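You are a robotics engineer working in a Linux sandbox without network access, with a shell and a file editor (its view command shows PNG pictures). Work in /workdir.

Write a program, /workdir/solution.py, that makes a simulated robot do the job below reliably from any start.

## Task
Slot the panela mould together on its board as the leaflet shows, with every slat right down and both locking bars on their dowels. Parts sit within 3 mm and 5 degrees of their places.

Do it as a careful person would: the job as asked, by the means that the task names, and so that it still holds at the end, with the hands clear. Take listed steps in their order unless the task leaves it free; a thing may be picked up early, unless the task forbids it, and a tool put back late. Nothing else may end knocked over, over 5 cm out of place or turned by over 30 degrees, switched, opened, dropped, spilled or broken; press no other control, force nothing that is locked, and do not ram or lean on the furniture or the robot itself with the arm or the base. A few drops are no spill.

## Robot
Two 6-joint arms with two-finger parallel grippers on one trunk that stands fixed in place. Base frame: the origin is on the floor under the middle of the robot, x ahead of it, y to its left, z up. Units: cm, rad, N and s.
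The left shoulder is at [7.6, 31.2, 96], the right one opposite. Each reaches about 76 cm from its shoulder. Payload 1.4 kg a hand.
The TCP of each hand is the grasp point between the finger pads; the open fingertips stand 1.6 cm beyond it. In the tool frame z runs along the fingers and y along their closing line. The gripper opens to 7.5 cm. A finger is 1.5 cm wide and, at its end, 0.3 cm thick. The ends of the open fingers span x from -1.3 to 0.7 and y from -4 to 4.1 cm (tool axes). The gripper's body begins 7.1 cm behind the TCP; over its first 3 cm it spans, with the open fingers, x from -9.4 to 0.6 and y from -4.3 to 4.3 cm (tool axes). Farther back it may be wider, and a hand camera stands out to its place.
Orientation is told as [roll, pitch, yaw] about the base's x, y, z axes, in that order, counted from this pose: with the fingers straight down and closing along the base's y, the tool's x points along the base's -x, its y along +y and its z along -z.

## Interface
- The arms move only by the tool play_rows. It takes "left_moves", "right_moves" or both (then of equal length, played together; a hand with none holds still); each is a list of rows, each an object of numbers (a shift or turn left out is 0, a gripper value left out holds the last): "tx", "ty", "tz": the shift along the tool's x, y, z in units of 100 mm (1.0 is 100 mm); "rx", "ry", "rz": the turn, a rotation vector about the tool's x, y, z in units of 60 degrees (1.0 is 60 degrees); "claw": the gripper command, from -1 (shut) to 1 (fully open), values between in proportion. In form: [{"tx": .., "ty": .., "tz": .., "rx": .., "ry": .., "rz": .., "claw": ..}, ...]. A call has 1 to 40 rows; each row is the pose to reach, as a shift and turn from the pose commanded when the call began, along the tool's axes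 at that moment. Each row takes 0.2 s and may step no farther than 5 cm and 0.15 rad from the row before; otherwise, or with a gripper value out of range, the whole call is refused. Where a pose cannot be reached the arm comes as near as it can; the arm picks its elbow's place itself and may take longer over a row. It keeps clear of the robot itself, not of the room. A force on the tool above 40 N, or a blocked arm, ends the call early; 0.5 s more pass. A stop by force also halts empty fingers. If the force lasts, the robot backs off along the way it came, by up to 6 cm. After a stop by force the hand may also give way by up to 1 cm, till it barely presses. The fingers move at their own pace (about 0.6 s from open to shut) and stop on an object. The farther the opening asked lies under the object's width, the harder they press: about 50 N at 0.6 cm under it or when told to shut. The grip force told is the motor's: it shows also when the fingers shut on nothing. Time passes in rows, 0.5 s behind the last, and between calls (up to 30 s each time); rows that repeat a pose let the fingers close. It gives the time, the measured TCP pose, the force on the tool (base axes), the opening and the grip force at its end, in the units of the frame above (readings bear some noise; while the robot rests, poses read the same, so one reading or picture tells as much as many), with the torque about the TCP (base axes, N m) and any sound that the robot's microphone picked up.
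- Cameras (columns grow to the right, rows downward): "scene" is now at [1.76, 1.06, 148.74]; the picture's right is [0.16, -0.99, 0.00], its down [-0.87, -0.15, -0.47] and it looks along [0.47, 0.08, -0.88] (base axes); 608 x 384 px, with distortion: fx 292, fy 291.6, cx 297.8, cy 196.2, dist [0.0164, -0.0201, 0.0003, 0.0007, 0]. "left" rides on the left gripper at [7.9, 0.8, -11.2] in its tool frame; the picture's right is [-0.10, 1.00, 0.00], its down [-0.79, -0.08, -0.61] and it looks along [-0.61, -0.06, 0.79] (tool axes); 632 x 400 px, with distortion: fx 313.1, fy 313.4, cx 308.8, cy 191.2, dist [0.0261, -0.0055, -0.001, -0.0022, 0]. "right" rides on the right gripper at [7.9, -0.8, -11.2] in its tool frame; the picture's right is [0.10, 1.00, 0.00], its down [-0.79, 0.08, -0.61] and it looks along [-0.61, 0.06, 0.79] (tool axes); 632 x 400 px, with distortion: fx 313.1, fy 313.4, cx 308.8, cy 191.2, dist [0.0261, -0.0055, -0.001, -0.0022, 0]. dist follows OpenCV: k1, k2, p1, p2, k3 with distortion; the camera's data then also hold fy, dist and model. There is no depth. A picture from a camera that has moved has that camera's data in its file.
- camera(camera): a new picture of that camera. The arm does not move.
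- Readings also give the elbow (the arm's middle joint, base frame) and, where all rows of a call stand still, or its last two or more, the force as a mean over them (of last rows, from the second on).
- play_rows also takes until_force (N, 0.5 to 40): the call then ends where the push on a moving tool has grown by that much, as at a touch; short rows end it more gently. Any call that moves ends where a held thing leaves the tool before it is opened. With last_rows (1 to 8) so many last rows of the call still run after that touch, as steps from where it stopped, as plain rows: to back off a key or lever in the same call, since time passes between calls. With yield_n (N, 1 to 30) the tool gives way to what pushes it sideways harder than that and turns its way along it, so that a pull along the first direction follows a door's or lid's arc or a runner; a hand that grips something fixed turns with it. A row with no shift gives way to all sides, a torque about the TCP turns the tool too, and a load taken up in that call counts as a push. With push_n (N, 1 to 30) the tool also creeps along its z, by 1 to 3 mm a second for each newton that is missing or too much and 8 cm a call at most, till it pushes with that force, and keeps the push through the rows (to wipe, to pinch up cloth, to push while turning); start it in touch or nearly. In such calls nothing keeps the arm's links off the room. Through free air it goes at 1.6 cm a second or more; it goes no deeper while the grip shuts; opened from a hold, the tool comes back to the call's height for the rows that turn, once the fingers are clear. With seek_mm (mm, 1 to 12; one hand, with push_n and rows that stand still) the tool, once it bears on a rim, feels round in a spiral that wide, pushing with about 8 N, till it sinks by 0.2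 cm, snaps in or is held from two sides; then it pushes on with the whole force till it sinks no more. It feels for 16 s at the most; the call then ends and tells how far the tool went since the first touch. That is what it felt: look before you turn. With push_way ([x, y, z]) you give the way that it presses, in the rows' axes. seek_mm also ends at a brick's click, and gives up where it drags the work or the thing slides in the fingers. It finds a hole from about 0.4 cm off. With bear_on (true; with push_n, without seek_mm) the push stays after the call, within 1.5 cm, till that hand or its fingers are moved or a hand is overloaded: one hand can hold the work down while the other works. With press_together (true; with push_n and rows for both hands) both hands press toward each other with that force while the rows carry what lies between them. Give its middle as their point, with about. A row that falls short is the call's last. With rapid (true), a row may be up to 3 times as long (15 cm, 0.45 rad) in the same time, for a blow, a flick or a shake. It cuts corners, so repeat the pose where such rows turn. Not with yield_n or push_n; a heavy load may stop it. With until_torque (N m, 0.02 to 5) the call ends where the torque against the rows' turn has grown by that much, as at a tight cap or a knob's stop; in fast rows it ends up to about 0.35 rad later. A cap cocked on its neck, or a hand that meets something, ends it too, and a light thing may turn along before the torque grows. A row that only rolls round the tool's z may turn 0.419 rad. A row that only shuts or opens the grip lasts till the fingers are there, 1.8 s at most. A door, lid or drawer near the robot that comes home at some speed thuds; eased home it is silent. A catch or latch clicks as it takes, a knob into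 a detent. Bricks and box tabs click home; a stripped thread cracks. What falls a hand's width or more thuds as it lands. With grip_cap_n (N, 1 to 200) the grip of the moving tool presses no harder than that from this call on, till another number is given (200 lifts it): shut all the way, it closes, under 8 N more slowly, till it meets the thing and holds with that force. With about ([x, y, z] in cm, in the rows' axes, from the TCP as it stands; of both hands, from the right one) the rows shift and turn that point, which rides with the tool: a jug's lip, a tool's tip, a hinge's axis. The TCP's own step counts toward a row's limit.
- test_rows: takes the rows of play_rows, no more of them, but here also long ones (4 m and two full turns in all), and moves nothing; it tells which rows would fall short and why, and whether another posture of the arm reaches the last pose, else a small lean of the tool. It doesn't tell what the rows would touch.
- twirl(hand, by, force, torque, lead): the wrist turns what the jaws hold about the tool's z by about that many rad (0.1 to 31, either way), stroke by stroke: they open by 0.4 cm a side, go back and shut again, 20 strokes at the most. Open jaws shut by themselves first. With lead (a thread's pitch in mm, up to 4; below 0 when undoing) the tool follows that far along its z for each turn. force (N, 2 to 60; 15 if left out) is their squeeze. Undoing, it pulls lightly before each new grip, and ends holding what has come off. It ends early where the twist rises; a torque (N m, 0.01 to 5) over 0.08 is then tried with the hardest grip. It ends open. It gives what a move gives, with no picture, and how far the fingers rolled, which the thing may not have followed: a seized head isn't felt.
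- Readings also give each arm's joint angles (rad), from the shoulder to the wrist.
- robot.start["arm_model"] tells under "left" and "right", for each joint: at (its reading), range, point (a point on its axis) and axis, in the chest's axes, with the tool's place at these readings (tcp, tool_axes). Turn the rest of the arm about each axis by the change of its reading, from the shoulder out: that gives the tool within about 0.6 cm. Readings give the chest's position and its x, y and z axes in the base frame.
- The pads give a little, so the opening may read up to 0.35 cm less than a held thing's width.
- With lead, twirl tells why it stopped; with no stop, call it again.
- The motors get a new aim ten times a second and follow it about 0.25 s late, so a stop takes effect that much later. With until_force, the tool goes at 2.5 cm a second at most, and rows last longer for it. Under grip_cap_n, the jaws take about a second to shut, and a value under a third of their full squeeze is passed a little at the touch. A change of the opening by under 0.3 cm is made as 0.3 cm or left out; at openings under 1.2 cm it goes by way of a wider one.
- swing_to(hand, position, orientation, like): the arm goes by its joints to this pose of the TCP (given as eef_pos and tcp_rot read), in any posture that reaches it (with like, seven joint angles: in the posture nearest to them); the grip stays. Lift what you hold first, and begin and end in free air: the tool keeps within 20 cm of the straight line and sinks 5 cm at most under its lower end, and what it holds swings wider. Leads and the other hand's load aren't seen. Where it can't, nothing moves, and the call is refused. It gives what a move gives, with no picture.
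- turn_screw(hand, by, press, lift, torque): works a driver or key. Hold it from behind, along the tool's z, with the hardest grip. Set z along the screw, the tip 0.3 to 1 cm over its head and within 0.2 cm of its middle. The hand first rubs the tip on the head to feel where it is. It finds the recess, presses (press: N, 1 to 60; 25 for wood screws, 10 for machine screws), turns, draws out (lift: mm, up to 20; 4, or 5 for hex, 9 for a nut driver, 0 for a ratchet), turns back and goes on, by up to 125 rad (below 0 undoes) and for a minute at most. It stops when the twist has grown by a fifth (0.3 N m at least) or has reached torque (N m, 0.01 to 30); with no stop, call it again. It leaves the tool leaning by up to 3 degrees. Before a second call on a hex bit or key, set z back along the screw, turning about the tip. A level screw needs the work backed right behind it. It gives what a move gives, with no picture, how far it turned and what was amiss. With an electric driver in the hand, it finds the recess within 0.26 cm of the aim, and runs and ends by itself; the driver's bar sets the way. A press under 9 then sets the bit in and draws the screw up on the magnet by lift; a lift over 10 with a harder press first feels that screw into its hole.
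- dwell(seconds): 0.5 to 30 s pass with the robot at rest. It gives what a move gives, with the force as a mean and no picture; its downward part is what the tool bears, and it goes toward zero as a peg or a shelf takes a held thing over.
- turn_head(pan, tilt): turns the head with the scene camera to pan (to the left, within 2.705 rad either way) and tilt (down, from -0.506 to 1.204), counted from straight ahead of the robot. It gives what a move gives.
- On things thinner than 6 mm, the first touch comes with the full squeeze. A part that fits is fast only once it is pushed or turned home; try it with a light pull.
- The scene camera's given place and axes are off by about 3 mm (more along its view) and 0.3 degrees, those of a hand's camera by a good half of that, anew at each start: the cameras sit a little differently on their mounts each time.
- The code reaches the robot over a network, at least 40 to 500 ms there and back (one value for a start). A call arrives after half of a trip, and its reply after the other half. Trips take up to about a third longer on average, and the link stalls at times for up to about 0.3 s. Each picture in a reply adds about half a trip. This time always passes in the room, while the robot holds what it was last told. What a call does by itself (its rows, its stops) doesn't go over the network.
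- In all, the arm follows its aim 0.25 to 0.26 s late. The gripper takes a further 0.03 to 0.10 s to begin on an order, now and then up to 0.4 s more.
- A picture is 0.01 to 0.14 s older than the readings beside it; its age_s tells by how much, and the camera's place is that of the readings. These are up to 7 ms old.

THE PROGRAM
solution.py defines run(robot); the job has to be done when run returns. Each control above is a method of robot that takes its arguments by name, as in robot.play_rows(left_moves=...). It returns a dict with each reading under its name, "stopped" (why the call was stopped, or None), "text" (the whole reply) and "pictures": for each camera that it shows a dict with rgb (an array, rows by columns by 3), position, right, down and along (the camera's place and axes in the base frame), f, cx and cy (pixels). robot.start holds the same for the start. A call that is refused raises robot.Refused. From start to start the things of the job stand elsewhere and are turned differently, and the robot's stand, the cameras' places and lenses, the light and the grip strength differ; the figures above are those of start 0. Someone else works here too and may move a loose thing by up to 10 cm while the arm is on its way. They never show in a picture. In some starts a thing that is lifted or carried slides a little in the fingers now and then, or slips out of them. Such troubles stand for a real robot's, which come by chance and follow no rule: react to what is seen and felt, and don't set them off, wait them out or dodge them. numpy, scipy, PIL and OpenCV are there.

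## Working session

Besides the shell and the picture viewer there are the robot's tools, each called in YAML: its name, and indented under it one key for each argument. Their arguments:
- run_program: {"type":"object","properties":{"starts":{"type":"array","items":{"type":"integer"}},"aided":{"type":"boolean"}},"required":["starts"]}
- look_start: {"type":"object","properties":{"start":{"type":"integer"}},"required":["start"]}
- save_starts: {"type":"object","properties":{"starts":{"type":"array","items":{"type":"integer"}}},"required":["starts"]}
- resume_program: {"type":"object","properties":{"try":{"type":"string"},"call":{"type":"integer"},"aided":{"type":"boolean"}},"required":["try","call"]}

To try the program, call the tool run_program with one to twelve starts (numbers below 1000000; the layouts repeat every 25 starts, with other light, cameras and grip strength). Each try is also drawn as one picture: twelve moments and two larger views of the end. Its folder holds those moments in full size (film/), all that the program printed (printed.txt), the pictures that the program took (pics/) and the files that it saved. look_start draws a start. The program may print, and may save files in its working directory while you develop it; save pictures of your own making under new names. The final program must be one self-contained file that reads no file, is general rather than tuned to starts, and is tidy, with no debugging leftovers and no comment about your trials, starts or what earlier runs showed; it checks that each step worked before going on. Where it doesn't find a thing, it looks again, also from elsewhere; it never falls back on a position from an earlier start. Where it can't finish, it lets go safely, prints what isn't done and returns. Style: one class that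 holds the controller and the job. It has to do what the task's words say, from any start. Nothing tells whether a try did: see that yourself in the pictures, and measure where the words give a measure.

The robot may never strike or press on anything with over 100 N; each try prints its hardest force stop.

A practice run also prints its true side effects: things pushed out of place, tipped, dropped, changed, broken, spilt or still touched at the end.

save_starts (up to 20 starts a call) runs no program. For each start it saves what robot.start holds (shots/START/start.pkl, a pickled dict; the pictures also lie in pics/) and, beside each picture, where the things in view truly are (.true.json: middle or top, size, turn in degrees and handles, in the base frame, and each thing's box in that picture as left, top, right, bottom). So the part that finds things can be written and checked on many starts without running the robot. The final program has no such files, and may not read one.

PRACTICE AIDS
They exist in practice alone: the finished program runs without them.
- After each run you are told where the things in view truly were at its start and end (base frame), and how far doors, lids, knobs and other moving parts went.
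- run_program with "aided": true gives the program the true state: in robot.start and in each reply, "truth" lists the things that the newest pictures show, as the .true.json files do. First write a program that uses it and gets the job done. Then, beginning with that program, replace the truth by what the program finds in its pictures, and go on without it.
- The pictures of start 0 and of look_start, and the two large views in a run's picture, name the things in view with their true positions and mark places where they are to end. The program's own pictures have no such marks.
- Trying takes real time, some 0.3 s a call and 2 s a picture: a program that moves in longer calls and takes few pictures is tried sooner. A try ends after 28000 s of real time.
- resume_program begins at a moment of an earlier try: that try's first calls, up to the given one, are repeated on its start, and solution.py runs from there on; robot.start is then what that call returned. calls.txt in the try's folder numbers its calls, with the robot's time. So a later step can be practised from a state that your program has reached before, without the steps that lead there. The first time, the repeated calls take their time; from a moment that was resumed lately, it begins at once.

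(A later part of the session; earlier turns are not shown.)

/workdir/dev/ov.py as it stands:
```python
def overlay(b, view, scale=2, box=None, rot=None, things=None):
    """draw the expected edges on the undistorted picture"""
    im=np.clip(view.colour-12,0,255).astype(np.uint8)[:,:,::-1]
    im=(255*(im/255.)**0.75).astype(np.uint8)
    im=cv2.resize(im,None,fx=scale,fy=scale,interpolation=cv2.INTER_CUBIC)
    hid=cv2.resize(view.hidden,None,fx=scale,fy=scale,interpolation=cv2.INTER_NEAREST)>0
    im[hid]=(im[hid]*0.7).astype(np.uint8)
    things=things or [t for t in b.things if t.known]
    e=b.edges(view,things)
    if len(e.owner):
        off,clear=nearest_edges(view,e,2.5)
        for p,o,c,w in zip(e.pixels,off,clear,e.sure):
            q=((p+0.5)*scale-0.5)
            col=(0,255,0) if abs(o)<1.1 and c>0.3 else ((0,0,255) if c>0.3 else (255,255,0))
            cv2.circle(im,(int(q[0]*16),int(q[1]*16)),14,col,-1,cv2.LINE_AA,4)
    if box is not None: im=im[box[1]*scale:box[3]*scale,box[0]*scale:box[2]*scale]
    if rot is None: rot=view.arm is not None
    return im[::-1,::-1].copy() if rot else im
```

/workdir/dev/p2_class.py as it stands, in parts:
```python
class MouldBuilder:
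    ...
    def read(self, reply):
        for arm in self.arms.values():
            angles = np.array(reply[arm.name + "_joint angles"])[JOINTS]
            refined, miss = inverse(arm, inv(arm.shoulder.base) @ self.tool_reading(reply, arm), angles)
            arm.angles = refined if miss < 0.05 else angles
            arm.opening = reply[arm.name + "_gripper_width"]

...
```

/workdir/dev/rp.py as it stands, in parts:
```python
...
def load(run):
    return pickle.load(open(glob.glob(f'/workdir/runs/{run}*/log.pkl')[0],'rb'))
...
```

run_program:
  starts: [1,2,3,4,5,6]
  aided: true

```text
start 1: the program ran to its end; ended at 466 s after 345 calls; force stops 0; side effects: none; picture: runs/006_start1/film.png
truly, at the start (base frame, cm): mould board middle [50.3, 7.7, 78.4], turned -80.0 degrees; long slat middle [56.1, 40.3, 77.3], turned -4.0 degrees; long slat middle [55.8, 35.8, 77.3], turned -4.0 degrees; long slat middle [55.5, 31.3, 77.3], turned -4.0 degrees; cross slat middle [50.3, -15.6, 77.3], turned -2.0 degrees; cross slat middle [50.2, -20.1, 77.3], turned -2.0 degrees; cross slat middle [50.1, -24.6, 77.3], turned -2.0 degrees; cross slat middle [50.0, -29.1, 77.3], turned -2.0 degrees; cross slat middle [49.8, -33.6, 77.3], turned -2.0 degrees; locking bar middle [56.6, 49.3, 76.8], turned -4.0 degrees; locking bar middle [56.4, 44.8, 76.8], turned -4.0 degrees; cross slat rack middle [50.1, -24.6, 75.4], turned -92.0 degrees; long slat rack middle [56.1, 40.3, 75.4], turned -94.0 degrees
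truly, at the end (base frame, cm): mould board middle [50.4, 7.7, 78.4], turned -80.0 degrees; long slat middle [56.4, 8.8, 78.3], turned -80.0 degrees; long slat middle [50.4, 7.7, 78.3], turned -80.0 degrees; long slat middle [44.3, 6.6, 78.3], turned -80.0 degrees; cross slat middle [49.9, -15.9, 77.3], turned -1.0 degrees; cross slat middle [49.4, 12.9, 78.3], turned 10.0 degrees; cross slat middle [50.4, 7.7, 78.3], turned 10.0 degrees; cross slat middle [49.0, -29.3, 77.3], turned -2.0 degrees; cross slat middle [52.2, -3.0, 78.3], turned 10.0 degrees; locking bar middle [48.0, 20.5, 81.0], turned 10.0 degrees; locking bar middle [52.7, -5.2, 81.0], turned 9.0 degrees; long slat rack middle [56.1, 40.3, 75.4], turned -94.0 degrees; cross slat rack middle [50.1, -24.7, 75.4], turned -91.0 degrees
  0.     1.2    0.   -20.     0.  ] cost 0.22
  [83] #311 t=424 l pick:697 lr0.77/67 lb0.90/32 cpu0.1
  [84] #313 t=426 l pick:699 lr0.74/62 lb0.81/40 cpu0.1
     settle #313+1 [-0.18 -0.04 -0.45  0.13  0.66 -0.43] -> [-0.09 -0.05 -0.05  0.2   0.48 -0.06] True
     settle #314+3 [-0.09 -0.05 -0.65  0.2   0.48 -0.06] -> [-0.02 -0.06  0.08  0.26  0.08 -0.1 ] True
     settle #317+2 [-0.02 -0.06 -0.62  0.26  0.08 -0.1 ] -> [-0.    0.06  0.2   0.48 -0.03  0.21] True
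     settle #319+5 [-0.    0.07 -0.5   0.48 -0.03  0.21] -> [-0.32 -0.15 -0.39  0.1   0.19  0.18] False
   grip #325 locking bar 1.69
  [85] #326 t=438 l pick:706 lr0.77/71 lb0.78/31 cpu0.2
  [86] #328 t=441 l pick:710 lr0.80/62 lb0.82/31 cpu0.1
  [87] #330 t=446 l place:727 bb1.00/8 lr0.75/103 ls0.96/59 ls0.95/50 cs0.88/28 cs0.95/27 cs0.94/4 lb0.99/31 cpu0.4
     settle #331+0 [-0.09 -0.05 -0.16  0.08  0.24 -0.09] -> [-0.09 -0.05 -0.16  0.08  0.24 -0.09] True
  [88] #332 t=447 l place:736 bb1.00/9 lr0.76/98 ls0.96/58 ls0.93/54 cs0.88/29 cs0.96/27 lb1.00/31 cpu0.3
     settle #332+1 [-0.11 -0.07 -0.48 -0.23  0.24 -0.12] -> [ 0.08  0.03  0.06 -0.1  -0.5  -0.14] False
     settle #333+0 [ 0.08  0.03  0.06 -0.1  -0.5  -0.14] -> [ 0.08  0.03  0.06 -0.1  -0.5  -0.14] True
  [89] #334 t=449 l place:736 bb1.00/9 lr0.77/97 ls0.97/57 ls0.96/54 ls1.00/6 cs0.81/30 cs0.92/27 lb1.00/31 cpu0.3
     settle #334+0 [ 0.09 -0.    0.03 -0.28 -0.52 -0.14] -> [ 0.09 -0.    0.03 -0.28 -0.52 -0.14] True
   over #334 [-0.08 -0.    2.37  0.28  0.52  0.14] true [ 0.06 -0.11  2.3 ] yaw 90.0 tilt 1 board [50.3, 7.7] -80.0
     settle #334+1 [ 0.09 -0.   -0.27 -0.28 -0.52 -0.14] -> [ 0.03  0.07  0.07 -0.39 -0.59 -0.  ] True
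     settle #335+0 [ 0.04  0.06 -0.23 -0.39 -0.59 -0.  ] -> [ 0.04  0.06 -0.23 -0.39 -0.59 -0.  ] True
     settle #335+2 [ 0.04  0.06 -0.53 -0.39 -0.59 -0.  ] -> [ 0.02 -0.05 -0.42 -0.77 -0.6   0.1 ] False
  [90] #339 t=454 l place:747 bb0.95/22 lr0.76/87 ls0.96/50 ls0.98/60 ls0.99/33 cs0.90/31 cs0.96/26 lb0.87/20 cpu0.4
   pressed #339 [-0.22 -0.    0.05  0.69 -0.09 -0.29] true [-0.14 -0.08  0.  ] yaw 90.0 tilt 0 board [50.4, 7.7] -80.0
  [91] #343 t=460 l place:761 bb0.90/25 lr0.80/93 ls0.93/75 ls0.92/64 cs0.88/26 cs0.89/27 cs0.98/14 lb0.84/22 cpu0.4
   released #343 [-0.02 -0.05 -0.08  0.25 -0.3  -0.17] true [-0.14 -0.08  0.  ] yaw 90.0 tilt 0 board [50.4, 7.7] -80.0
real 689 pics 92
.
.
.
.
.
.
.
.
.
.
.
.
.
.
.
.
.
.
.
.
.
.
.
.
.
.
.
.
.
.
.
.
.
.
.
.
.
.
.
.
.
.
.
.
.
.
.
.
.
.
.
.
.
.
.
.
.
.
.
.

start 2: the program ran to its end; ended at 261 s after 192 calls; force stops 0; side effects: gv cross1 is still touched; picture: runs/006_start2/film.png
truly, at the start (base frame, cm): mould board middle [53.0, 8.3, 78.4], turned -90.0 degrees; long slat middle [52.5, 38.9, 77.3], turned 5.0 degrees; long slat middle [52.8, 34.4, 77.3], turned 5.0 degrees; long slat middle [53.2, 29.9, 77.3], turned 5.0 degrees; cross slat middle [52.8, -14.3, 77.3], turned -4.0 degrees; cross slat middle [52.5, -18.8, 77.3], turned -4.0 degrees; cross slat middle [52.1, -23.3, 77.3], turned -4.0 degrees; cross slat middle [51.8, -27.8, 77.3], turned -4.0 degrees; cross slat middle [51.4, -32.3, 77.3], turned -4.0 degrees; locking bar middle [51.7, 47.8, 76.8], turned 5.0 degrees; locking bar middle [52.1, 43.3, 76.8], turned 5.0 degrees; long slat rack middle [52.5, 38.9, 75.4], turned -85.0 degrees; cross slat rack middle [52.1, -23.3, 75.4], turned -94.0 degrees
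truly, at the end (base frame, cm): mould board middle [53.0, 8.3, 78.4], turned -90.0 degrees; long slat middle [59.3, 8.4, 78.3], turned -90.0 degrees; long slat middle [51.5, 38.5, 76.8], turned 7.0 degrees; long slat middle [46.8, 8.2, 78.3], turned -89.0 degrees; cross slat middle [53.0, 19.1, 78.3], turned 1.0 degrees; cross slat middle [53.7, 13.9, 82.1], turned 0.0 degrees; cross slat middle [52.1, -23.3, 77.3], turned -4.0 degrees; cross slat middle [51.8, -27.8, 77.3], turned -4.0 degrees; cross slat middle [51.4, -32.3, 77.3], turned -4.0 degrees; locking bar middle [51.7, 47.8, 76.8], turned 5.0 degrees; locking bar middle [52.1, 43.3, 76.8], turned 5.0 degrees; long slat rack middle [52.5, 38.9, 75.4], turned -85.0 degrees; cross slat rack middle [52.1, -23.3, 75.4], turned -94.0 degrees; leaflet middle [88.6, 6.9, 87.8], turned -102.0 degrees
255 r place:736 bb0.66/89 lr0.63/31 ls0.43/70 ls0.96/111 cs0.32/45 cs0.68/35 cpu0.5
     settle #186+0 [ 0.08 -0.01  0.01  0.3  -1.48 -0.12] -> [ 0.08 -0.01  0.01  0.3  -1.48 -0.12] True
   over #186 [-0.03  0.02  2.29 -0.3   1.48  0.12] true [ 0.1 -0.   1.9] yaw 90.0 tilt 4 board [53.0, 8.3] -90.0
     settle #186+2 [ 0.09 -0.01 -0.29  0.3  -1.48 -0.12] -> [ 0.17  0.21  1.09  1.37 -1.74 -0.02] False
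     settle #188+2 [ 0.18  0.21  0.79  1.37 -1.74 -0.02] -> [ 0.12  0.26  0.81  0.99 -1.46  0.31] False
Traceback (most recent call last):
  File "solution.py", line 878, in run
    try: d.run()
         ~~~~~^^
  File "solution.py", line 802, in run
    self.bring(part, plan)
    ~~~~~~~~~~^^^^^^^^^^^^
  File "solution.py", line 867, in bring
    return super().bring(part,plan,*a,**k)
           ~~~~~~~~~~~~~^^^^^^^^^^^^^^^^^^
  File "solution.py", line 773, in bring
    self.place(part, plan.arm, plan.grip, plan.seat)
    ~~~~~~~~~~^^^^^^^^^^^^^^^^^^^^^^^^^^^^^^^^^^^^^^
  File "solution.py", line 742, in place
    steer(height, 0.12, 2)
    ~~~~~^^^^^^^^^^^^^^^^^
  File "solution.py", line 723, in steer
    return self.settle(arm, self.local(part) @ bottom, goal(height) @ bottom, weights, tolerance, tries)
           ~~~~~~~~~~~^^^^^^^^^^^^^^^^^^^^^^^^^^^^^^^^^^^^^^^^^^^^^^^^^^^^^^^^^^^^^^^^^^^^^^^^^^^^^^^^^^
  File "solution.py", line 862, in settle
    n=s.robot.n; e0=s.deviation(arm,focus,goal); r=super().settle(arm,focus,goal,weights,tolerance,tries)
                                                   ~~~~~~~~~~~~~~^^^^^^^^^^^^^^^^^^^^^^^^^^^^^^^^^^^^^^^^
  File "solution.py", line 614, in settle
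    if not self.nudge(arm, focus, goal, weights):
           ~~~~~~~~~~^^^^^^^^^^^^^^^^^^^^^^^^^^^
  File "solution.py", line 608, in nudge
    return self.play(arm, [np.where(way != 0, arm.angles + SAG + step + way * lead, arm.aim)])
           ~~~~~~~~~^^^^^^^^^^^^^^^^^^^^^^^^^^^^^^^^^^^^^^^^^^^^^^^^^^^^^^^^^^^^^^^^^^^^^^^^^^
  File "solution.py", line 562, in play
    reply = self.robot.play_rows(**{arm.name + "_moves": rows})
  File "solution.py", line 825, in g
    r=f(**kw)
Refused: row 1 steps farther than a row can; nothing moved
real 404 pics 49
.
.
.
.
.
.
.
.
.
.
.
.
.
.
.
.
.
.
.
.
.
.
.
.
.
.
.
.
.
.
.
.
.
.
.
.
.
.
.
.
.
.
.
.
.
.
.
.
.
.
.
.
.
.
.
.
.
.
.
.

start 3: the program ran to its end; ended at 41 s after 15 calls; force stops 0; side effects: none; picture: runs/006_start3/film.png
truly, at the start (base frame, cm): mould board middle [56.7, 7.6, 78.4], turned -84.0 degrees; long slat middle [54.9, 42.1, 77.3], turned 20.0 degrees; long slat middle [56.5, 37.8, 77.3], turned 20.0 degrees; long slat middle [58.0, 33.6, 77.3], turned 20.0 degrees; cross slat middle [50.6, -16.9, 77.3], turned 9.0 degrees; cross slat middle [51.3, -21.3, 77.3], turned 9.0 degrees; cross slat middle [52.0, -25.8, 77.3], turned 9.0 degrees; cross slat middle [52.7, -30.2, 77.3], turned 9.0 degrees; cross slat middle [53.4, -34.7, 77.3], turned 9.0 degrees; locking bar middle [51.9, 50.5, 76.8], turned 20.0 degrees; locking bar middle [53.4, 46.3, 76.8], turned 20.0 degrees; cross slat rack middle [52.0, -25.8, 75.4], turned -81.0 degrees; long slat rack middle [54.9, 42.1, 75.4], turned -70.0 degrees
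truly, at the end (base frame, cm): mould board middle [56.7, 7.6, 78.4], turned -84.0 degrees; long slat middle [54.9, 42.1, 77.3], turned 20.0 degrees; long slat middle [56.5, 37.8, 77.3], turned 20.0 degrees; long slat middle [58.0, 33.6, 77.3], turned 20.0 degrees; cross slat middle [50.6, -16.9, 77.3], turned 9.0 degrees; cross slat middle [51.3, -21.3, 77.3], turned 9.0 degrees; cross slat middle [52.0, -25.8, 77.3], turned 9.0 degrees; cross slat middle [52.7, -30.2, 77.3], turned 9.0 degrees; cross slat middle [53.4, -34.7, 77.3], turned 9.0 degrees; locking bar middle [51.9, 50.5, 76.8], turned 20.0 degrees; locking bar middle [53.4, 46.3, 76.8], turned 20.0 degrees; long slat rack middle [54.9, 42.1, 75.4], turned -70.0 degrees; cross slat rack middle [52.0, -25.8, 75.4], turned -81.0 degrees
   find #6 long rack 0.7263325955843328
   find #6 cross rack 0.9499856181737618
   find #6 board 0.9089822818088028
  [9] #8 t=19 r run:785 bb0.84/110 cr0.70/76 cs0.99/45 cs0.69/42 cs0.53/38 cs0.90/41 cs0.88/48 cpu0.6
  [10] #10 t=24 l run:785 bb0.89/82 lr0.63/42 ls0.85/48 ls0.91/67 ls0.87/76 lb0.97/39 lb0.88/42 cpu0.7
== #10 t=24 long slat by left seat [  0.    6.2 180. ] grip [ -2.7    0.88   1.84 -35.18 -35.18 -84.92] cost 1.31
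  [11] #13 t=36 l pick:697 bb0.87/76 cr0.84/13 ls0.90/75 ls0.94/71 ls0.88/95 cs0.95/8 cs0.24/4 cpu0.4
Traceback (most recent call last):
  File "solution.py", line 878, in run
    try: d.run()
         ~~~~~^^
  File "solution.py", line 789, in run
    self.bring(part, self.plan(part, self.where(part), seat))
    ~~~~~~~~~~^^^^^^^^^^^^^^^^^^^^^^^^^^^^^^^^^^^^^^^^^^^^^^^
  File "solution.py", line 867, in bring
    return super().bring(part,plan,*a,**k)
           ~~~~~~~~~~~~~^^^^^^^^^^^^^^^^^^
  File "solution.py", line 772, in bring
    if self.pick(part, plan.arm, plan.grip):
       ~~~~~~~~~^^^^^^^^^^^^^^^^^^^^^^^^^^^
  File "solution.py", line 699, in pick
    self.look(arm)
    ~~~~~~~~~^^^^^
  File "solution.py", line 533, in look
    self.fit(self.picture(arm))
    ~~~~~~~~^^^^^^^^^^^^^^^^^^^
  File "solution.py", line 853, in fit
    r=super().fit(view,*a,**k)
  File "solution.py", line 466, in fit
    change = change + search(view, edges, chosen, edges.slope @ root, change, self.random)
                      ~~~~~~^^^^^^^^^^^^^^^^^^^^^^^^^^^^^^^^^^^^^^^^^^^^^^^^^^^^^^^^^^^^^^
  File "solution.py", line 308, in search
    _, sizes, ways = np.linalg.svd(slope[chosen], full_matrices=False)
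                     ~~~~~~~~~~~~~^^^^^^^^^^^^^^^^^^^^^^^^^^^^^^^^^^^^
numpy.linalg.LinAlgError: SVD did not converge
real 61 pics 12
.
.
.
.
.
.
.
.
.
.
.
.
.
.
.
.
.
.
.
.
.
.
.
.
.
.
.
.
.
.
.
.
.
.
.
.
.
.
.
.
.
.
.
.
.
.
.
.
.
.
.
.
.
.
.
.
.
.
.
.

start 4: the program ran to its end; ended at 219 s after 139 calls; force stops 0; side effects: gv long2 is still touched; picture: runs/006_start4/film.png
truly, at the start (base frame, cm): mould board middle [55.6, 7.0, 78.4], turned -90.0 degrees; long slat middle [55.3, 40.1, 77.3], turned 7.0 degrees; long slat middle [55.8, 35.6, 77.3], turned 7.0 degrees; long slat middle [56.4, 31.1, 77.3], turned 7.0 degrees; cross slat middle [57.6, -15.4, 77.3], turned -3.0 degrees; cross slat middle [57.3, -19.9, 77.3], turned -3.0 degrees; cross slat middle [57.1, -24.4, 77.3], turned -3.0 degrees; cross slat middle [56.8, -28.9, 77.3], turned -3.0 degrees; cross slat middle [56.6, -33.4, 77.3], turned -3.0 degrees; locking bar middle [54.2, 49.0, 76.8], turned 7.0 degrees; locking bar middle [54.7, 44.5, 76.8], turned 7.0 degrees; long slat rack middle [55.3, 40.1, 75.4], turned -83.0 degrees; cross slat rack middle [57.1, -24.4, 75.4], turned -93.0 degrees
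truly, at the end (base frame, cm): mould board middle [55.6, 7.0, 78.4], turned -90.0 degrees; long slat middle [63.1, 6.5, 80.1], turned -91.0 degrees; long slat middle [55.5, 6.9, 78.3], turned -90.0 degrees; long slat middle [56.1, 31.1, 85.6], turned 7.0 degrees; cross slat middle [57.6, -15.4, 77.3], turned -3.0 degrees; cross slat middle [57.3, -19.9, 77.3], turned -3.0 degrees; cross slat middle [57.1, -24.4, 77.3], turned -3.0 degrees; cross slat middle [56.8, -28.9, 77.3], turned -3.0 degrees; cross slat middle [56.6, -33.4, 77.3], turned -3.0 degrees; locking bar middle [54.2, 49.0, 76.8], turned 7.0 degrees; locking bar middle [54.7, 44.5, 76.8], turned 7.0 degrees; long slat rack middle [55.3, 40.1, 75.4], turned -83.0 degrees; leaflet middle [87.7, 4.8, 87.8], turned -98.0 degrees; cross slat rack middle [57.1, -24.4, 75.4], turned -93.0 degrees
bb0.78/124 lr0.44/10 cr0.78/4 ls0.25/16 ls0.94/43 ls0.91/138 cs0.59/12 cpu0.4
  [33] #129 t=205 l pick:699 bb0.86/70 lr0.42/35 ls0.92/27 ls0.94/134 cpu0.3
     settle #129+3 [-0.07 -0.11 -0.43  0.25  0.18  0.04] -> [-0.05  0.06  0.18  0.29  0.29  0.65] True
     settle #132+1 [-0.05  0.06 -0.42  0.29  0.29  0.65] -> [ 0.05  0.   -0.21  0.07  0.17  0.21] True
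     settle #133+1 [ 0.05 -0.   -0.91  0.07  0.17  0.21] -> [0.04 0.04 0.18 0.04 0.65 0.32] True
     settle #134+1 [ 0.03  0.03 -0.52  0.04  0.65  0.32] -> [-0.01  0.03  0.03  0.15  0.77  0.25] True
   grip #136 long slat 4.2
  [34] #137 t=214 l pick:706 bb0.81/38 lr0.55/48 ls0.94/13 ls0.84/108 cpu0.3
Traceback (most recent call last):
  File "solution.py", line 878, in run
    try: d.run()
         ~~~~~^^
  File "solution.py", line 789, in run
    self.bring(part, self.plan(part, self.where(part), seat))
    ~~~~~~~~~~^^^^^^^^^^^^^^^^^^^^^^^^^^^^^^^^^^^^^^^^^^^^^^^
  File "solution.py", line 867, in bring
    return super().bring(part,plan,*a,**k)
           ~~~~~~~~~~~~~^^^^^^^^^^^^^^^^^^
  File "solution.py", line 772, in bring
    if self.pick(part, plan.arm, plan.grip):
       ~~~~~~~~~^^^^^^^^^^^^^^^^^^^^^^^^^^^
  File "solution.py", line 710, in pick
    self.look(arm)
    ~~~~~~~~~^^^^^
  File "solution.py", line 533, in look
    self.fit(self.picture(arm))
    ~~~~~~~~^^^^^^^^^^^^^^^^^^^
  File "solution.py", line 853, in fit
    r=super().fit(view,*a,**k)
  File "solution.py", line 466, in fit
    change = change + search(view, edges, chosen, edges.slope @ root, change, self.random)
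                      ~~~~~~^^^^^^^^^^^^^^^^^^^^^^^^^^^^^^^^^^^^^^^^^^^^^^^^^^^^^^^^^^^^^^
  File "solution.py", line 308, in search
    _, sizes, ways = np.linalg.svd(slope[chosen], full_matrices=False)
                     ~~~~~~~~~~~~~^^^^^^^^^^^^^^^^^^^^^^^^^^^^^^^^^^^^
numpy.linalg.LinAlgError: SVD did not converge
real 319 pics 35
.
.
.
.
.
.
.
.
.
.
.
.
.
.
.
.
.
.
.
.
.
.
.
.
.
.
.
.
.
.
.
.
.
.
.
.
.
.
.
.
.
.
.
.
.
.
.
.
.
.
.
.
.
.
.
.
.
.
.
.

start 5: the program ran to its end; ended at 433 s after 289 calls; force stops 0; side effects: none; picture: runs/006_start5/film.png
truly, at the start (base frame, cm): mould board middle [56.9, 9.2, 78.4], turned -88.0 degrees; long slat middle [54.5, 41.8, 77.3], turned -10.0 degrees; long slat middle [53.7, 37.4, 77.3], turned -10.0 degrees; long slat middle [52.9, 32.9, 77.3], turned -10.0 degrees; cross slat middle [49.7, -16.8, 77.3], turned 11.0 degrees; cross slat middle [50.5, -21.2, 77.3], turned 11.0 degrees; cross slat middle [51.4, -25.6, 77.3], turned 11.0 degrees; cross slat middle [52.3, -30.0, 77.3], turned 11.0 degrees; cross slat middle [53.2, -34.4, 77.3], turned 11.0 degrees; locking bar middle [56.1, 50.7, 76.8], turned -10.0 degrees; locking bar middle [55.3, 46.2, 76.8], turned -10.0 degrees; cross slat rack middle [51.4, -25.6, 75.4], turned -79.0 degrees; long slat rack middle [54.5, 41.8, 75.4], turned -100.0 degrees
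truly, at the end (base frame, cm): mould board middle [56.9, 9.2, 78.4], turned -88.0 degrees; long slat middle [63.0, 9.5, 78.3], turned -88.0 degrees; long slat middle [56.9, 9.2, 78.3], turned -88.0 degrees; long slat middle [50.7, 9.0, 78.3], turned -88.0 degrees; cross slat middle [56.4, 20.1, 78.3], turned 2.0 degrees; cross slat middle [56.6, 14.6, 78.3], turned 2.0 degrees; cross slat middle [51.4, -25.6, 77.3], turned 11.0 degrees; cross slat middle [52.3, -30.0, 77.3], turned 11.0 degrees; cross slat middle [53.2, -34.4, 77.3], turned 11.0 degrees; long slat rack middle [54.5, 41.8, 75.4], turned -100.0 degrees; leaflet middle [88.0, 6.1, 87.8], turned -81.0 degrees; cross slat rack middle [51.4, -25.6, 75.4], turned -79.0 degrees
13 -0.62  0.06  0.01] -> [-0.01 -0.05 -0.13 -0.62  0.06  0.01] True
   over #280 [ 0.01  0.03  2.43  0.62 -0.06 -0.01] true [0.09 0.1  2.4 ] yaw 91.0 tilt 1 board [56.9, 9.2] -88.0
     settle #280+2 [-0.01 -0.06 -0.43 -0.62  0.06  0.01] -> [ 0.08 -0.02  0.27 -0.43 -0.35 -0.14] False
     settle #282+0 [ 0.08 -0.03 -0.03 -0.43 -0.35 -0.14] -> [ 0.08 -0.03 -0.03 -0.43 -0.35 -0.14] True
     settle #282+1 [ 0.08 -0.03 -0.33 -0.43 -0.35 -0.14] -> [ 0.06  0.02  0.14 -0.42 -0.35 -0.26] True
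  [76] #285 t=427 l place:747 bb0.53/90 lr0.78/22 ls0.41/47 ls0.90/58 ls0.96/75 cs0.92/46 cs0.91/37 cpu0.6
   pressed #285 [-0.19 -0.03  0.01  0.42  0.48 -0.12] true [-0.11  0.01  0.  ] yaw 90.0 tilt 0 board [56.9, 9.2] -88.0
Traceback (most recent call last):
  File "solution.py", line 878, in run
    try: d.run()
         ~~~~~^^
  File "solution.py", line 802, in run
    self.bring(part, plan)
    ~~~~~~~~~~^^^^^^^^^^^^
  File "solution.py", line 867, in bring
    return super().bring(part,plan,*a,**k)
           ~~~~~~~~~~~~~^^^^^^^^^^^^^^^^^^
  File "solution.py", line 773, in bring
    self.place(part, plan.arm, plan.grip, plan.seat)
    ~~~~~~~~~~^^^^^^^^^^^^^^^^^^^^^^^^^^^^^^^^^^^^^^
  File "solution.py", line 761, in place
    self.look(arm)
    ~~~~~~~~~^^^^^
  File "solution.py", line 533, in look
    self.fit(self.picture(arm))
    ~~~~~~~~^^^^^^^^^^^^^^^^^^^
  File "solution.py", line 853, in fit
    r=super().fit(view,*a,**k)
  File "solution.py", line 466, in fit
    change = change + search(view, edges, chosen, edges.slope @ root, change, self.random)
                      ~~~~~~^^^^^^^^^^^^^^^^^^^^^^^^^^^^^^^^^^^^^^^^^^^^^^^^^^^^^^^^^^^^^^
  File "solution.py", line 308, in search
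    _, sizes, ways = np.linalg.svd(slope[chosen], full_matrices=False)
                     ~~~~~~~~~~~~~^^^^^^^^^^^^^^^^^^^^^^^^^^^^^^^^^^^^
numpy.linalg.LinAlgError: SVD did not converge
real 615 pics 77
.
.
.
.
.
.
.
.
.
.
.
.
.
.
.
.
.
.
.
.
.
.
.
.
.
.
.
.
.
.
.
.
.
.
.
.
.
.
.
.
.
.
.
.
.
.
.
.
.
.
.
.
.
.
.
.
.
.
.
.

start 6: the program ran to its end; ended at 704 s after 498 calls; force stops 0; side effects: none; picture: runs/006_start6/film.png
truly, at the start (base frame, cm): mould board middle [56.9, 9.2, 78.4], turned -88.0 degrees; long slat middle [52.5, 40.4, 77.3], turned 4.0 degrees; long slat middle [52.8, 35.9, 77.3], turned 4.0 degrees; long slat middle [53.0, 31.4, 77.3], turned 4.0 degrees; cross slat middle [51.1, -14.3, 77.3], turned -9.0 degrees; cross slat middle [50.4, -18.7, 77.3], turned -9.0 degrees; cross slat middle [49.7, -23.2, 77.3], turned -9.0 degrees; cross slat middle [49.0, -27.6, 77.3], turned -9.0 degrees; cross slat middle [48.3, -32.1, 77.3], turned -9.0 degrees; locking bar middle [51.9, 49.4, 76.8], turned 4.0 degrees; locking bar middle [52.2, 44.9, 76.8], turned 4.0 degrees; long slat rack middle [52.5, 40.4, 75.4], turned -86.0 degrees; cross slat rack middle [49.7, -23.2, 75.4], turned -99.0 degrees
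truly, at the end (base frame, cm): mould board middle [56.9, 9.2, 78.4], turned -88.0 degrees; long slat middle [63.2, 9.5, 78.3], turned -88.0 degrees; long slat middle [57.0, 9.2, 78.3], turned -88.0 degrees; long slat middle [50.8, 9.0, 78.3], turned -88.0 degrees; cross slat middle [56.5, 20.0, 78.3], turned 2.0 degrees; cross slat middle [56.8, 14.6, 78.3], turned 2.0 degrees; cross slat middle [57.0, 9.3, 78.3], turned 2.0 degrees; cross slat middle [57.1, 3.8, 78.3], turned 2.0 degrees; cross slat middle [57.4, -1.6, 78.3], turned 2.0 degrees; locking bar middle [56.5, 22.3, 81.0], turned 2.0 degrees; locking bar middle [57.5, -3.9, 81.0], turned 2.0 degrees; long slat rack middle [52.5, 40.4, 75.4], turned -86.0 degrees; cross slat rack middle [49.6, -23.2, 75.4], turned -99.0 degrees
b0.79/40 cpu0.1
     settle #463+3 [ 0.01  0.18 -0.34  0.03 -0.25  0.09] -> [ 0.05  0.03  0.17 -0.02 -0.24  0.18] True
     settle #466+1 [ 0.05  0.02 -0.43 -0.02 -0.24  0.18] -> [-0.03 -0.02 -0.23 -0.01  0.05  0.29] True
     settle #467+2 [-0.03 -0.02 -0.93 -0.01  0.05  0.29] -> [ 0.1   0.02  0.16  0.13 -0.76  0.41] True
     settle #469+5 [ 0.1   0.02 -0.54  0.13 -0.76  0.41] -> [-0.08 -0.11  0.08  0.09 -0.48 -0.35] False
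   grip #475 locking bar 1.71
  [109] #476 t=671 l pick:706 lr0.64/72 lb0.78/31 cpu0.1
  [110] #478 t=675 l pick:710 bb0.94/13 lr0.70/63 lb0.90/31 cpu0.1
  [111] #480 t=679 l place:727 bb1.00/8 lr0.76/51 ls0.95/59 ls0.95/48 cs0.42/7 cs0.87/29 cs0.90/28 cs0.81/18 cs0.53/4 lb1.00/31 cpu0.5
     settle #481+1 [ 0.41 -0.06  0.32 -0.07 -1.21  0.13] -> [ 0.12  0.04  0.14  0.   -0.53  0.21] True
  [112] #483 t=682 l place:736 bb1.00/8 lr0.70/52 ls0.97/57 ls0.98/49 ls1.00/18 cs0.42/7 cs0.88/30 cs0.90/26 cs0.91/15 cs0.75/3 lb1.00/26 cpu0.4
     settle #483+1 [ 0.27 -0.02 -0.1  -0.72 -0.68 -0.  ] -> [ 0.04  0.04 -0.33 -0.6  -0.17 -0.08] False
     settle #484+1 [ 0.04  0.04 -0.33 -0.6  -0.17 -0.08] -> [ 0.02 -0.02  0.16 -0.87 -0.32  0.74] True
  [113] #486 t=684 l place:736 bb0.96/10 lr0.72/50 ls0.95/56 ls0.95/48 ls1.00/17 cs0.45/8 cs0.84/30 cs0.94/26 cs0.98/14 cs0.71/3 lb0.99/28 cpu0.4
     settle #486+0 [ 0.02  0.02  0.15 -0.96 -0.47  0.71] -> [ 0.02  0.02  0.15 -0.96 -0.47  0.71] True
   over #486 [-0.01 -0.03  2.25  0.96  0.47 -0.71] true [ 0.05 -0.09  2.2 ] yaw 90.0 tilt 0 board [56.9, 9.2] -88.0
     settle #486+0 [ 0.02  0.02 -0.15 -0.96 -0.47  0.71] -> [ 0.02  0.02 -0.15 -0.96 -0.47  0.71] True
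     settle #486+2 [ 0.02  0.01 -0.45 -0.96 -0.47  0.71] -> [ 0.18 -0.06  0.63 -1.14 -0.99 -0.09] False
     settle #488+2 [ 0.18 -0.07  0.33 -1.14 -0.99 -0.09] -> [ 0.07  0.02  0.04 -0.86 -0.71  0.23] False
  [114] #492 t=691 l place:747 bb0.92/25 lr0.71/49 ls0.93/48 ls0.94/54 ls0.99/30 cs0.64/8 cs0.87/30 cs0.87/25 cs0.79/10 lb0.81/16 cpu0.5
   pressed #492 [-0.11 -0.01  0.26  0.73 -0.09 -0.36] true [ 0.05 -0.09  0.2 ] yaw 90.0 tilt 1 board [56.9, 9.2] -88.0
  [115] #496 t=697 l place:761 bb0.82/28 lr0.70/50 ls0.91/69 ls0.94/62 cs0.51/23 cs0.87/26 cs0.82/27 cs0.96/22 cs0.55/11 lb0.75/28 cpu0.5
   released #496 [-0.01 -0.04 -0.1   0.09 -0.91 -0.28] true [0.06 0.01 0.  ] yaw 90.0 tilt 0 board [56.9, 9.2] -88.0
real 1000 pics 116
.
.
.
.
.
.
.
.
.
.
.
.
.
.
.
.
.
.
.
.
.
.
.
.
.
.
.
.
.
.
.
.
.
.
.
.
.
.
.
.
.
.
.
.
.
.
.
.
.
.
.
.
.
.
.
.
.
.
.
.
```

```bash
cd /workdir; for s in 1 2 4 5; do echo "--- $s"; grep "==\|grip #\|MOVED\|STOP\|pressed\|released\|over #" runs/006_start$s/printed.txt | sed 's/ board \[.*//; s/  */ /g' | cut -c1-130; done
```

```text
--- 1
== #10 t=21 long slat by left seat [0. 6.2 0. ] grip [ -2.7 -0.28 2.1 15.69 -15.69 89. ] cost 0.02
 grip #26 long slat 4.21
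 over #36 [ 0.04 -0.05 2.01 -0.02 0.01 0.01] true [ 0.07 -0.02 2. ] yaw 0.0 tilt 0
 pressed #41 [ 0.05 0.01 -0.02 0.11 -0.06 -0.1 ] true [ 0.07 -0.02 0. ] yaw 0.0 tilt 0
 released #45 [ 0.05 0. -0. 0.3 -0.07 -0.02] true [ 0.07 -0.02 0. ] yaw 0.0 tilt 0
== #46 t=74 long slat by left seat [0. 0. 0.] grip [ -2.7 -0.28 2.1 15.69 -15.69 89. ] cost 0.00
 grip #61 long slat 4.21
 over #78 [ 0.01 -0.07 2.17 0.12 -0. -0.09] true [ 0.08 -0.12 2.2 ] yaw 0.0 tilt 0
 pressed #83 [ 0.01 0.07 0.98 -0.54 -2.26 -0.15] true [0.02 0.1 1. ] yaw 0.0 tilt 2
 pressed #85 [-0.02 0.07 0.76 -0.48 -3.18 -0.05] true [0.02 0.1 0.8 ] yaw 0.0 tilt 3
 released #89 [ 0. 0.04 -0.02 -0.1 -0.06 0.14] true [0.02 0.1 0. ] yaw 0.0 tilt 0
== #89 t=133 long slat by left seat [ 0. -6.2 0. ] grip [ -2.7 -0.28 2.1 15.69 -15.69 89. ] cost 0.00
 grip #99 long slat 4.21
 over #114 [ 0.02 -0.1 2.25 0.28 -0.14 0.05] true [ 0.11 -0.11 2.3 ] yaw 0.0 tilt 0
 pressed #119 [ 0.05 -0.04 0. 0. -0.08 -0.01] true [ 0.12 -0.02 0. ] yaw 0.0 tilt 0
 released #123 [ 0.05 -0.04 -0.01 0.21 -0.06 -0.01] true [ 0.12 -0.02 0. ] yaw 0.0 tilt 0
== #124 t=181 cross slat by right seat [-10.8 0. 90. ] grip [ -4.08 0. 1.74 0. -45. 0. ] cost 1.78
 grip #137 cross slat 0.9
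 #139 STOPPED stopped in row 8 (right hand): the held thing left the tool; the commanded pose is now the measured one
== #140 t=205 cross slat by right seat [-5.4 0. 90. ] grip [ -4.08 0. 1.74 0. -45. 0. ] cost 1.59
 grip #152 cross slat 0.9
 over #168 [-0.02 -0.02 2.28 -0.04 0.07 0.12] true [ 0.03 -0.02 2.3 ] yaw 90.0 tilt 1
 pressed #173 [-0.16 -0.18 -0. 0.43 0.15 -0.37] true [ 0.02 -0.12 0.1 ] yaw 90.0 tilt 0
 released #177 [ 0. -0.08 0.01 -0.32 0.01 0.01] true [ 0.02 -0.12 0. ] yaw 90.0 tilt 0
== #178 t=252 cross slat by right seat [ 0. 0. 90.] grip [ -4.08 0. 1.74 0. -45. 0. ] cost 1.65
 grip #189 cross slat 0.9
 over #205 [-0.02 0.09 2.36 0.07 -0.17 -0.03] true [0.12 0.08 2.4 ] yaw 90.0 tilt 1
 pressed #211 [-0.05 -0.08 0.04 0.74 0.46 -0.33] true [ 0.1 -0.02 0. ] yaw 90.0 tilt 1
 released #215 [ 0. -0.02 -0.09 -0.53 -0.21 -0.14] true [ 0.1 -0.02 0. ] yaw 90.0 tilt 0
== #216 t=300 cross slat by right seat [ 5.4 0. 90. ] grip [ -4.08 0. 1.74 0. -45. 0. ] cost 1.48
 grip #226 cross slat 0.9
 #228 STOPPED stopped in row 9 (right hand): the held thing left the tool; the commanded pose is now the measured one
== #229 t=317 cross slat by right seat [10.8 0. 90. ] grip [ -4.08 0. 1.74 0. -45. 0. ] cost 1.55
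 grip #242 cross slat 0.9
 over #264 [-0.02 0.02 2.21 -0.44 -0.13 0.41] true [-0.09 -0.05 2.3 ] yaw 91.0 tilt 1
 pressed #268 [ 0.13 -0. -0.03 0.32 -0.05 -0.32] true [ 0.01 -0.07 0.1 ] yaw 90.0 tilt 1
 released #272 [ 0. -0.03 0.08 0.35 0.12 0.28] true [ 0.01 -0.07 0. ] yaw 90.0 tilt 0
== #273 t=367 locking bar by left seat [13.1 0. 90. ] grip [ -0.77 0. 1.01 0. -40. 0. ] cost 1.14
 grip #284 locking bar 1.69
 over #299 [0.01 0.02 2.35 0.73 0.25 0.01] true [ 0.02 -0. 2.4 ] yaw 91.0 tilt 1
 pressed #305 [ 0.21 -0.1 0.12 0.15 -0.71 -0.13] true [ 0.11 -0.12 0.2 ] yaw 90.0 tilt 1
 released #309 [ 0.01 -0.04 -0.03 0.2 -0.37 -0.54] true [ 0.12 -0.02 0. ] yaw 89.0 tilt 0
== #309 t=416 locking bar by left seat [-13.1 0. 90. ] grip [ -0.28 0. 1.2 0. -20. 0. ] cost 0.22
 grip #325 locking bar 1.69
 over #334 [-0.08 -0. 2.37 0.28 0.52 0.14] true [ 0.06 -0.11 2.3 ] yaw 90.0 tilt 1
 pressed #339 [-0.22 -0. 0.05 0.69 -0.09 -0.29] true [-0.14 -0.08 0. ] yaw 90.0 tilt 0
 released #343 [-0.02 -0.05 -0.08 0.25 -0.3 -0.17] true [-0.14 -0.08 0. ] yaw 90.0 tilt 0
--- 2
== #10 t=20 long slat by left seat [0. 6.2 0. ] grip [ -2.7 -0.53 2.02 23.51 -23.51 87.75] cost 0.53
 grip #24 long slat 4.2
 over #33 [0.07 0.07 2.06 0.15 0.35 0.01] true [0.1 0.1 2.1] yaw 1.0 tilt 0
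 pressed #39 [ 0.04 -0.02 -0.03 -0.49 0.14 -0.19] true [0. 0. 0.] yaw 0.0 tilt 0
 released #43 [ 0.06 -0.05 -0.03 -0.47 -0.07 -0.16] true [0. 0. 0.] yaw 0.0 tilt 0
== #44 t=73 long slat by left seat [0. 0. 0.] grip [ -2.7 -0.28 2.1 15.69 -15.69 89. ] cost 0.00
 grip #64 long slat 4.2
 #66 STOPPED stopped in row 12 (left hand): the held thing left the tool; the commanded pose is now the measured one
== #67 t=102 long slat by left seat [ 0. -6.2 0. ] grip [ -2.7 -0.41 2.07 19.61 -19.61 88.44] cost 0.26
 grip #82 long slat 4.2
 over #90 [-0.03 -0.05 2.05 0.15 0.38 0.03] true [0.1 0. 2. ] yaw 1.0 tilt 0
 pressed #95 [ 0.07 -0.02 0.01 0.11 -0.01 -0.01] true [0.1 0. 0. ] yaw 0.0 tilt 0
 released #99 [ 0.06 -0.03 -0. 0.17 -0.02 -0.04] true [0.1 0. 0. ] yaw 0.0 tilt 0
== #100 t=146 cross slat by left seat [-10.8 0. 90. ] grip [ -4.08 0. 1.74 0. -45. 0. ] cost 1.76
 grip #121 cross slat 0.92
 over #136 [ 0.05 0.02 2.32 -0.49 0.27 0.22] true [-0.1 0. 2. ] yaw 90.0 tilt 3
 pressed #141 [ 0.09 0. 0.46 -0.31 -0.84 0.18] true [ 0. -0.1 0.2] yaw 90.0 tilt 1
 pressed #143 [ 0.09 0.08 0.47 0.18 -0.86 0.73] true [ 0.1 -0.1 0.2] yaw 90.0 tilt 1
 released #147 [-0. -0.07 0.27 -0.79 0.18 0.01] true [ 0.1 -0.1 0. ] yaw 90.0 tilt 0
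== #148 t=208 cross slat by right seat [-5.4 0. 90. ] grip [ -4.08 0. 1.74 0. -45. 0. ] cost 3.62
 grip #166 cross slat 0.92
 over #186 [-0.03 0.02 2.29 -0.3 1.48 0.12] true [ 0.1 -0. 1.9] yaw 90.0 tilt 4
--- 4
== #10 t=24 long slat by left seat [0. 6.2 0. ] grip [ -2.7 -0.66 1.97 27.41 -27.41 86.94] cost 0.78
 grip #27 long slat 4.2
 over #43 [0.06 0.03 2.08 0.76 0.22 0.12] true [0.2 0.2 2. ] yaw 0.0 tilt 1
 pressed #51 [ 0.4 1. 1.79 0.73 -0.11 -0.96] true [0.4 0.9 1.8] yaw 0.0 tilt 1
 pressed #53 [ 0.55 1.28 1.81 1.04 -0.04 -1.22] true [0.5 1.2 1.8] yaw -1.0 tilt 1
 released #57 [-0.01 -0. -0.64 0.02 0.66 -0.1 ] true [0.5 1.3 1.8] yaw -1.0 tilt 0
== #57 t=102 long slat by left seat [0. 0. 0.] grip [ -2.7 -0.28 2.1 15.69 -15.69 89. ] cost 0.03
 grip #67 long slat 4.2
 over #113 [ 0.07 0.01 2.21 0.12 0.61 -0.01] true [0.1 0. 2.2] yaw 0.0 tilt 1
 pressed #120 [ 0.06 -0.02 0.01 -0.15 -0.13 -0.03] true [ 0.1 -0.1 0. ] yaw 0.0 tilt 0
 released #124 [ 0.06 -0.03 -0.02 0.17 -0.05 0. ] true [ 0.1 -0.1 0. ] yaw 0.0 tilt 0
== #125 t=195 long slat by left seat [ 0. -6.2 180. ] grip [ -2.7 0.28 2.1 -15.69 -15.69 -89. ] cost 0.00
 grip #136 long slat 4.2
--- 5
== #10 t=22 long slat by left seat [0. 6.2 0. ] grip [ -2.7 -0.66 1.97 27.41 -27.41 86.94] cost 1.03
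 grip #21 long slat 4.2
 over #36 [-0.01 0.02 2.08 0.07 0.48 0.13] true [-0.08 0.01 2.1 ] yaw 1.0 tilt 1
 pressed #42 [-0.03 0.06 -0.09 -0.61 0.21 -0.19] true [-0.08 0.01 0. ] yaw 1.0 tilt 0
 released #46 [ 0.02 0.03 -0.03 -0.63 0.1 0.06] true [-0.08 0.01 0. ] yaw 0.0 tilt 0
== #47 t=79 long slat by left seat [0. 0. 0.] grip [ -2.7 -0.41 2.07 19.61 -19.61 88.44] cost 0.27
 grip #63 long slat 4.2
 over #73 [ 0.02 -0.07 1.98 -0.11 0.43 -0.11] true [-0. -0.1 2. ] yaw 0.0 tilt 1
 pressed #79 [-0.02 0.09 0.8 -0.32 -2.95 -0.04] true [0. 0.1 0.8] yaw 1.0 tilt 3
 pressed #81 [-0.04 0.01 0.01 0.62 -0.15 -0.34] true [0. 0. 0.] yaw 0.0 tilt 0
 released #85 [-0.03 0.01 -0.02 -0.16 -0.09 -0.24] true [0. 0. 0.] yaw 0.0 tilt 0
== #86 t=140 long slat by left seat [ 0. -6.2 0. ] grip [ -2.7 -0.28 2.1 15.69 -15.69 89. ] cost 0.00
 grip #98 long slat 4.2
 over #109 [ 0.02 -0.07 2. -0.14 0.15 0.12] true [ 0.08 -0.11 2. ] yaw 1.0 tilt 0
 pressed #112 [ 0.06 0.06 0. 0.22 -0.05 -0.05] true [0.09 0.09 0. ] yaw 0.0 tilt 0
 released #116 [ 0.06 0.05 0. 0.11 -0.06 -0.05] true [0.09 0.09 0. ] yaw 0.0 tilt 0
== #117 t=188 cross slat by right seat [ 5.4 0. 90. ] grip [ -3.86 0. 1.87 0. -35. 0. ] cost 0.81
 grip #129 cross slat 0.9
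 over #145 [-0.05 -0.01 2.34 -0.39 -0.22 0.16] true [ 0.01 -0. 2.3 ] yaw 91.0 tilt 0
 pressed #151 [ 0.07 0.01 0.08 0.43 -0.44 -0.11] true [0.11 0.09 0. ] yaw 91.0 tilt 0
 released #155 [ 0. -0.05 0.08 -0.42 -0.6 0.31] true [0.11 0.09 0. ] yaw 91.0 tilt 0
== #156 t=246 cross slat by left seat [-10.8 0. 90. ] grip [ -3.61 0. 1.97 0. -25. 0. ] cost 0.43
 grip #176 cross slat 0.91
 over #200 [ 0.02 0.09 2.41 0.3 -0.13 0.12] true [0.08 0.1 2.3 ] yaw 90.0 tilt 0
 pressed #205 [-0.03 0.07 0.18 0.31 -0.25 0.05] true [-0.02 0.11 0. ] yaw 90.0 tilt 0
 released #209 [ 0. 0.03 0.27 1.15 0.18 -0.13] true [-0.02 0.01 0. ] yaw 90.0 tilt 0
== #210 t=318 cross slat by right seat [10.8 0. 90. ] grip [ -3.61 0. 1.97 0. -25. 0. ] cost 0.37
 grip #226 cross slat 0.9
 over #242 [ 0.04 0.03 2.41 -0.43 -0.4 0.32] true [ 0.02 -0.01 2.5 ] yaw 91.0 tilt 1
 pressed #249 [-0.03 0.02 -0.02 0.21 0.05 0.04] true [ 0.02 -0.01 0. ] yaw 91.0 tilt 0
 released #253 [-0. -0.04 -0.04 0.42 0.06 0.34] true [0.03 0.09 0. ] yaw 91.0 tilt 0
== #253 t=378 cross slat by left seat [-5.4 0. 90. ] grip [ -3.86 0. 1.87 0. -35. 0. ] cost 0.92
 grip #266 cross slat 0.92
 over #280 [ 0.01 0.03 2.43 0.62 -0.06 -0.01] true [0.09 0.1 2.4 ] yaw 91.0 tilt 1
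 pressed #285 [-0.19 -0.03 0.01 0.42 0.48 -0.12] true [-0.11 0.01 0. ] yaw 90.0 tilt 0
```

```bash
cd /workdir/dev; grep -B3 -A3 STOPPED ../runs/006_start[12]/printed.txt | grep -v settle | cut -c1-170; python3 - <<'EOF'
exec(open('rp.py').read())
for r,ns in(('006_start1',(139,228)),('006_start2',(66,))):
    L=load(r)
    for n,k,kw,rep in L['calls']:
        if n in ns:
            print(rep['text'][:900]); print([ (round(m['tx']*10,1),round(m['ty']*10,1),round(m['tz']*10,1)) for m in list(kw.values())[0]])
        if n-1 in ns: print([t for t in rep['truth'] if 'slat' in t['name'] and ('rack' not in t['name']) and (t['tilt'] or t['centre'][2] not in (77.3,78.3))])
EOF
```

```text
../runs/006_start1/printed.txt-   grip #137 cross slat 0.9
../runs/006_start1/printed.txt-  [40] #138 t=202 r pick:706 bb0.65/103 cr0.56/57 ls0.42/14 ls0.58/12 ls0.77/20 cs0.99/38 cs0.92/57 cs0.83/44 cs0.64/12 cs0.76/8 cpu0.6
../runs/006_start1/printed.txt:   #139 STOPPED stopped in row 8 (right hand): the held thing left the tool; the commanded pose is now the measured one
../runs/006_start1/printed.txt-  [41] #140 t=205 r pick:710 bb0.70/101 cr0.59/66 ls0.35/40 ls0.77/23 ls0.88/25 cs0.50/33 cs0.96/42 cs0.99/35 cs1.00/17 cs1.00/12 cpu0.6
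../runs/006_start1/printed.txt-== #140 t=205 cross slat by right seat [-5.4  0.  90. ] grip [ -4.08   0.     1.74   0.   -45.     0.  ] cost 1.59
../runs/006_start1/printed.txt-  [42] #143 t=208 r pick:697 bb0.69/87 cr0.49/54 ls0.74/33 ls0.72/17 ls0.59/11 cs0.47/49 cs0.87/9 cs0.94/38 cs0.98/33 cs0.96/23 cpu0.5
--
../runs/006_start1/printed.txt-   grip #226 cross slat 0.9
../runs/006_start1/printed.txt-  [62] #227 t=314 r pick:706 bb0.65/31 cr0.55/120 ls0.11/4 cs0.79/46 cs0.89/21 cs0.84/62 cpu0.3
../runs/006_start1/printed.txt:   #228 STOPPED stopped in row 9 (right hand): the held thing left the tool; the commanded pose is now the measured one
../runs/006_start1/printed.txt-  [63] #229 t=317 r pick:710 bb0.53/38 cr0.52/96 ls0.75/10 cs0.27/18 cs0.30/21 cs0.96/39 cpu0.3
../runs/006_start1/printed.txt-== #229 t=317 cross slat by right seat [10.8  0.  90. ] grip [ -4.08   0.     1.74   0.   -45.     0.  ] cost 1.55
../runs/006_start1/printed.txt-  [64] #232 t=320 r pick:697 bb0.58/12 cr0.62/95 ls0.33/3 cs0.24/29 cs0.46/20 cs0.55/8 cpu0.3
--
../runs/006_start2/printed.txt-   grip #64 long slat 4.2
../runs/006_start2/printed.txt-  [21] #65 t=98 l pick:706 lr0.35/42 ls0.67/113 ls0.85/112 lb1.00/12 lb0.91/11 cpu0.3
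../runs/006_start2/printed.txt:   #66 STOPPED stopped in row 12 (left hand): the held thing left the tool; the commanded pose is now the measured one
../runs/006_start2/printed.txt-  [22] #67 t=102 l pick:710 lr0.43/42 ls0.27/159 ls1.00/11 lb1.00/12 cpu0.2
../runs/006_start2/printed.txt-== #67 t=102 long slat by left seat [ 0.  -6.2  0. ] grip [ -2.7   -0.41   2.07  19.61 -19.61  88.44] cost 0.26
../runs/006_start2/printed.txt-  [23] #70 t=105 l pick:697 lr0.45/39 ls0.29/115 ls0.85/152 lb1.00/16 cpu0.3Traceback (most recent call last):
  File "<stdin>", line 1, in <module>
  File "<string>", line 22, in <module>
IndexError: list index out of range
```

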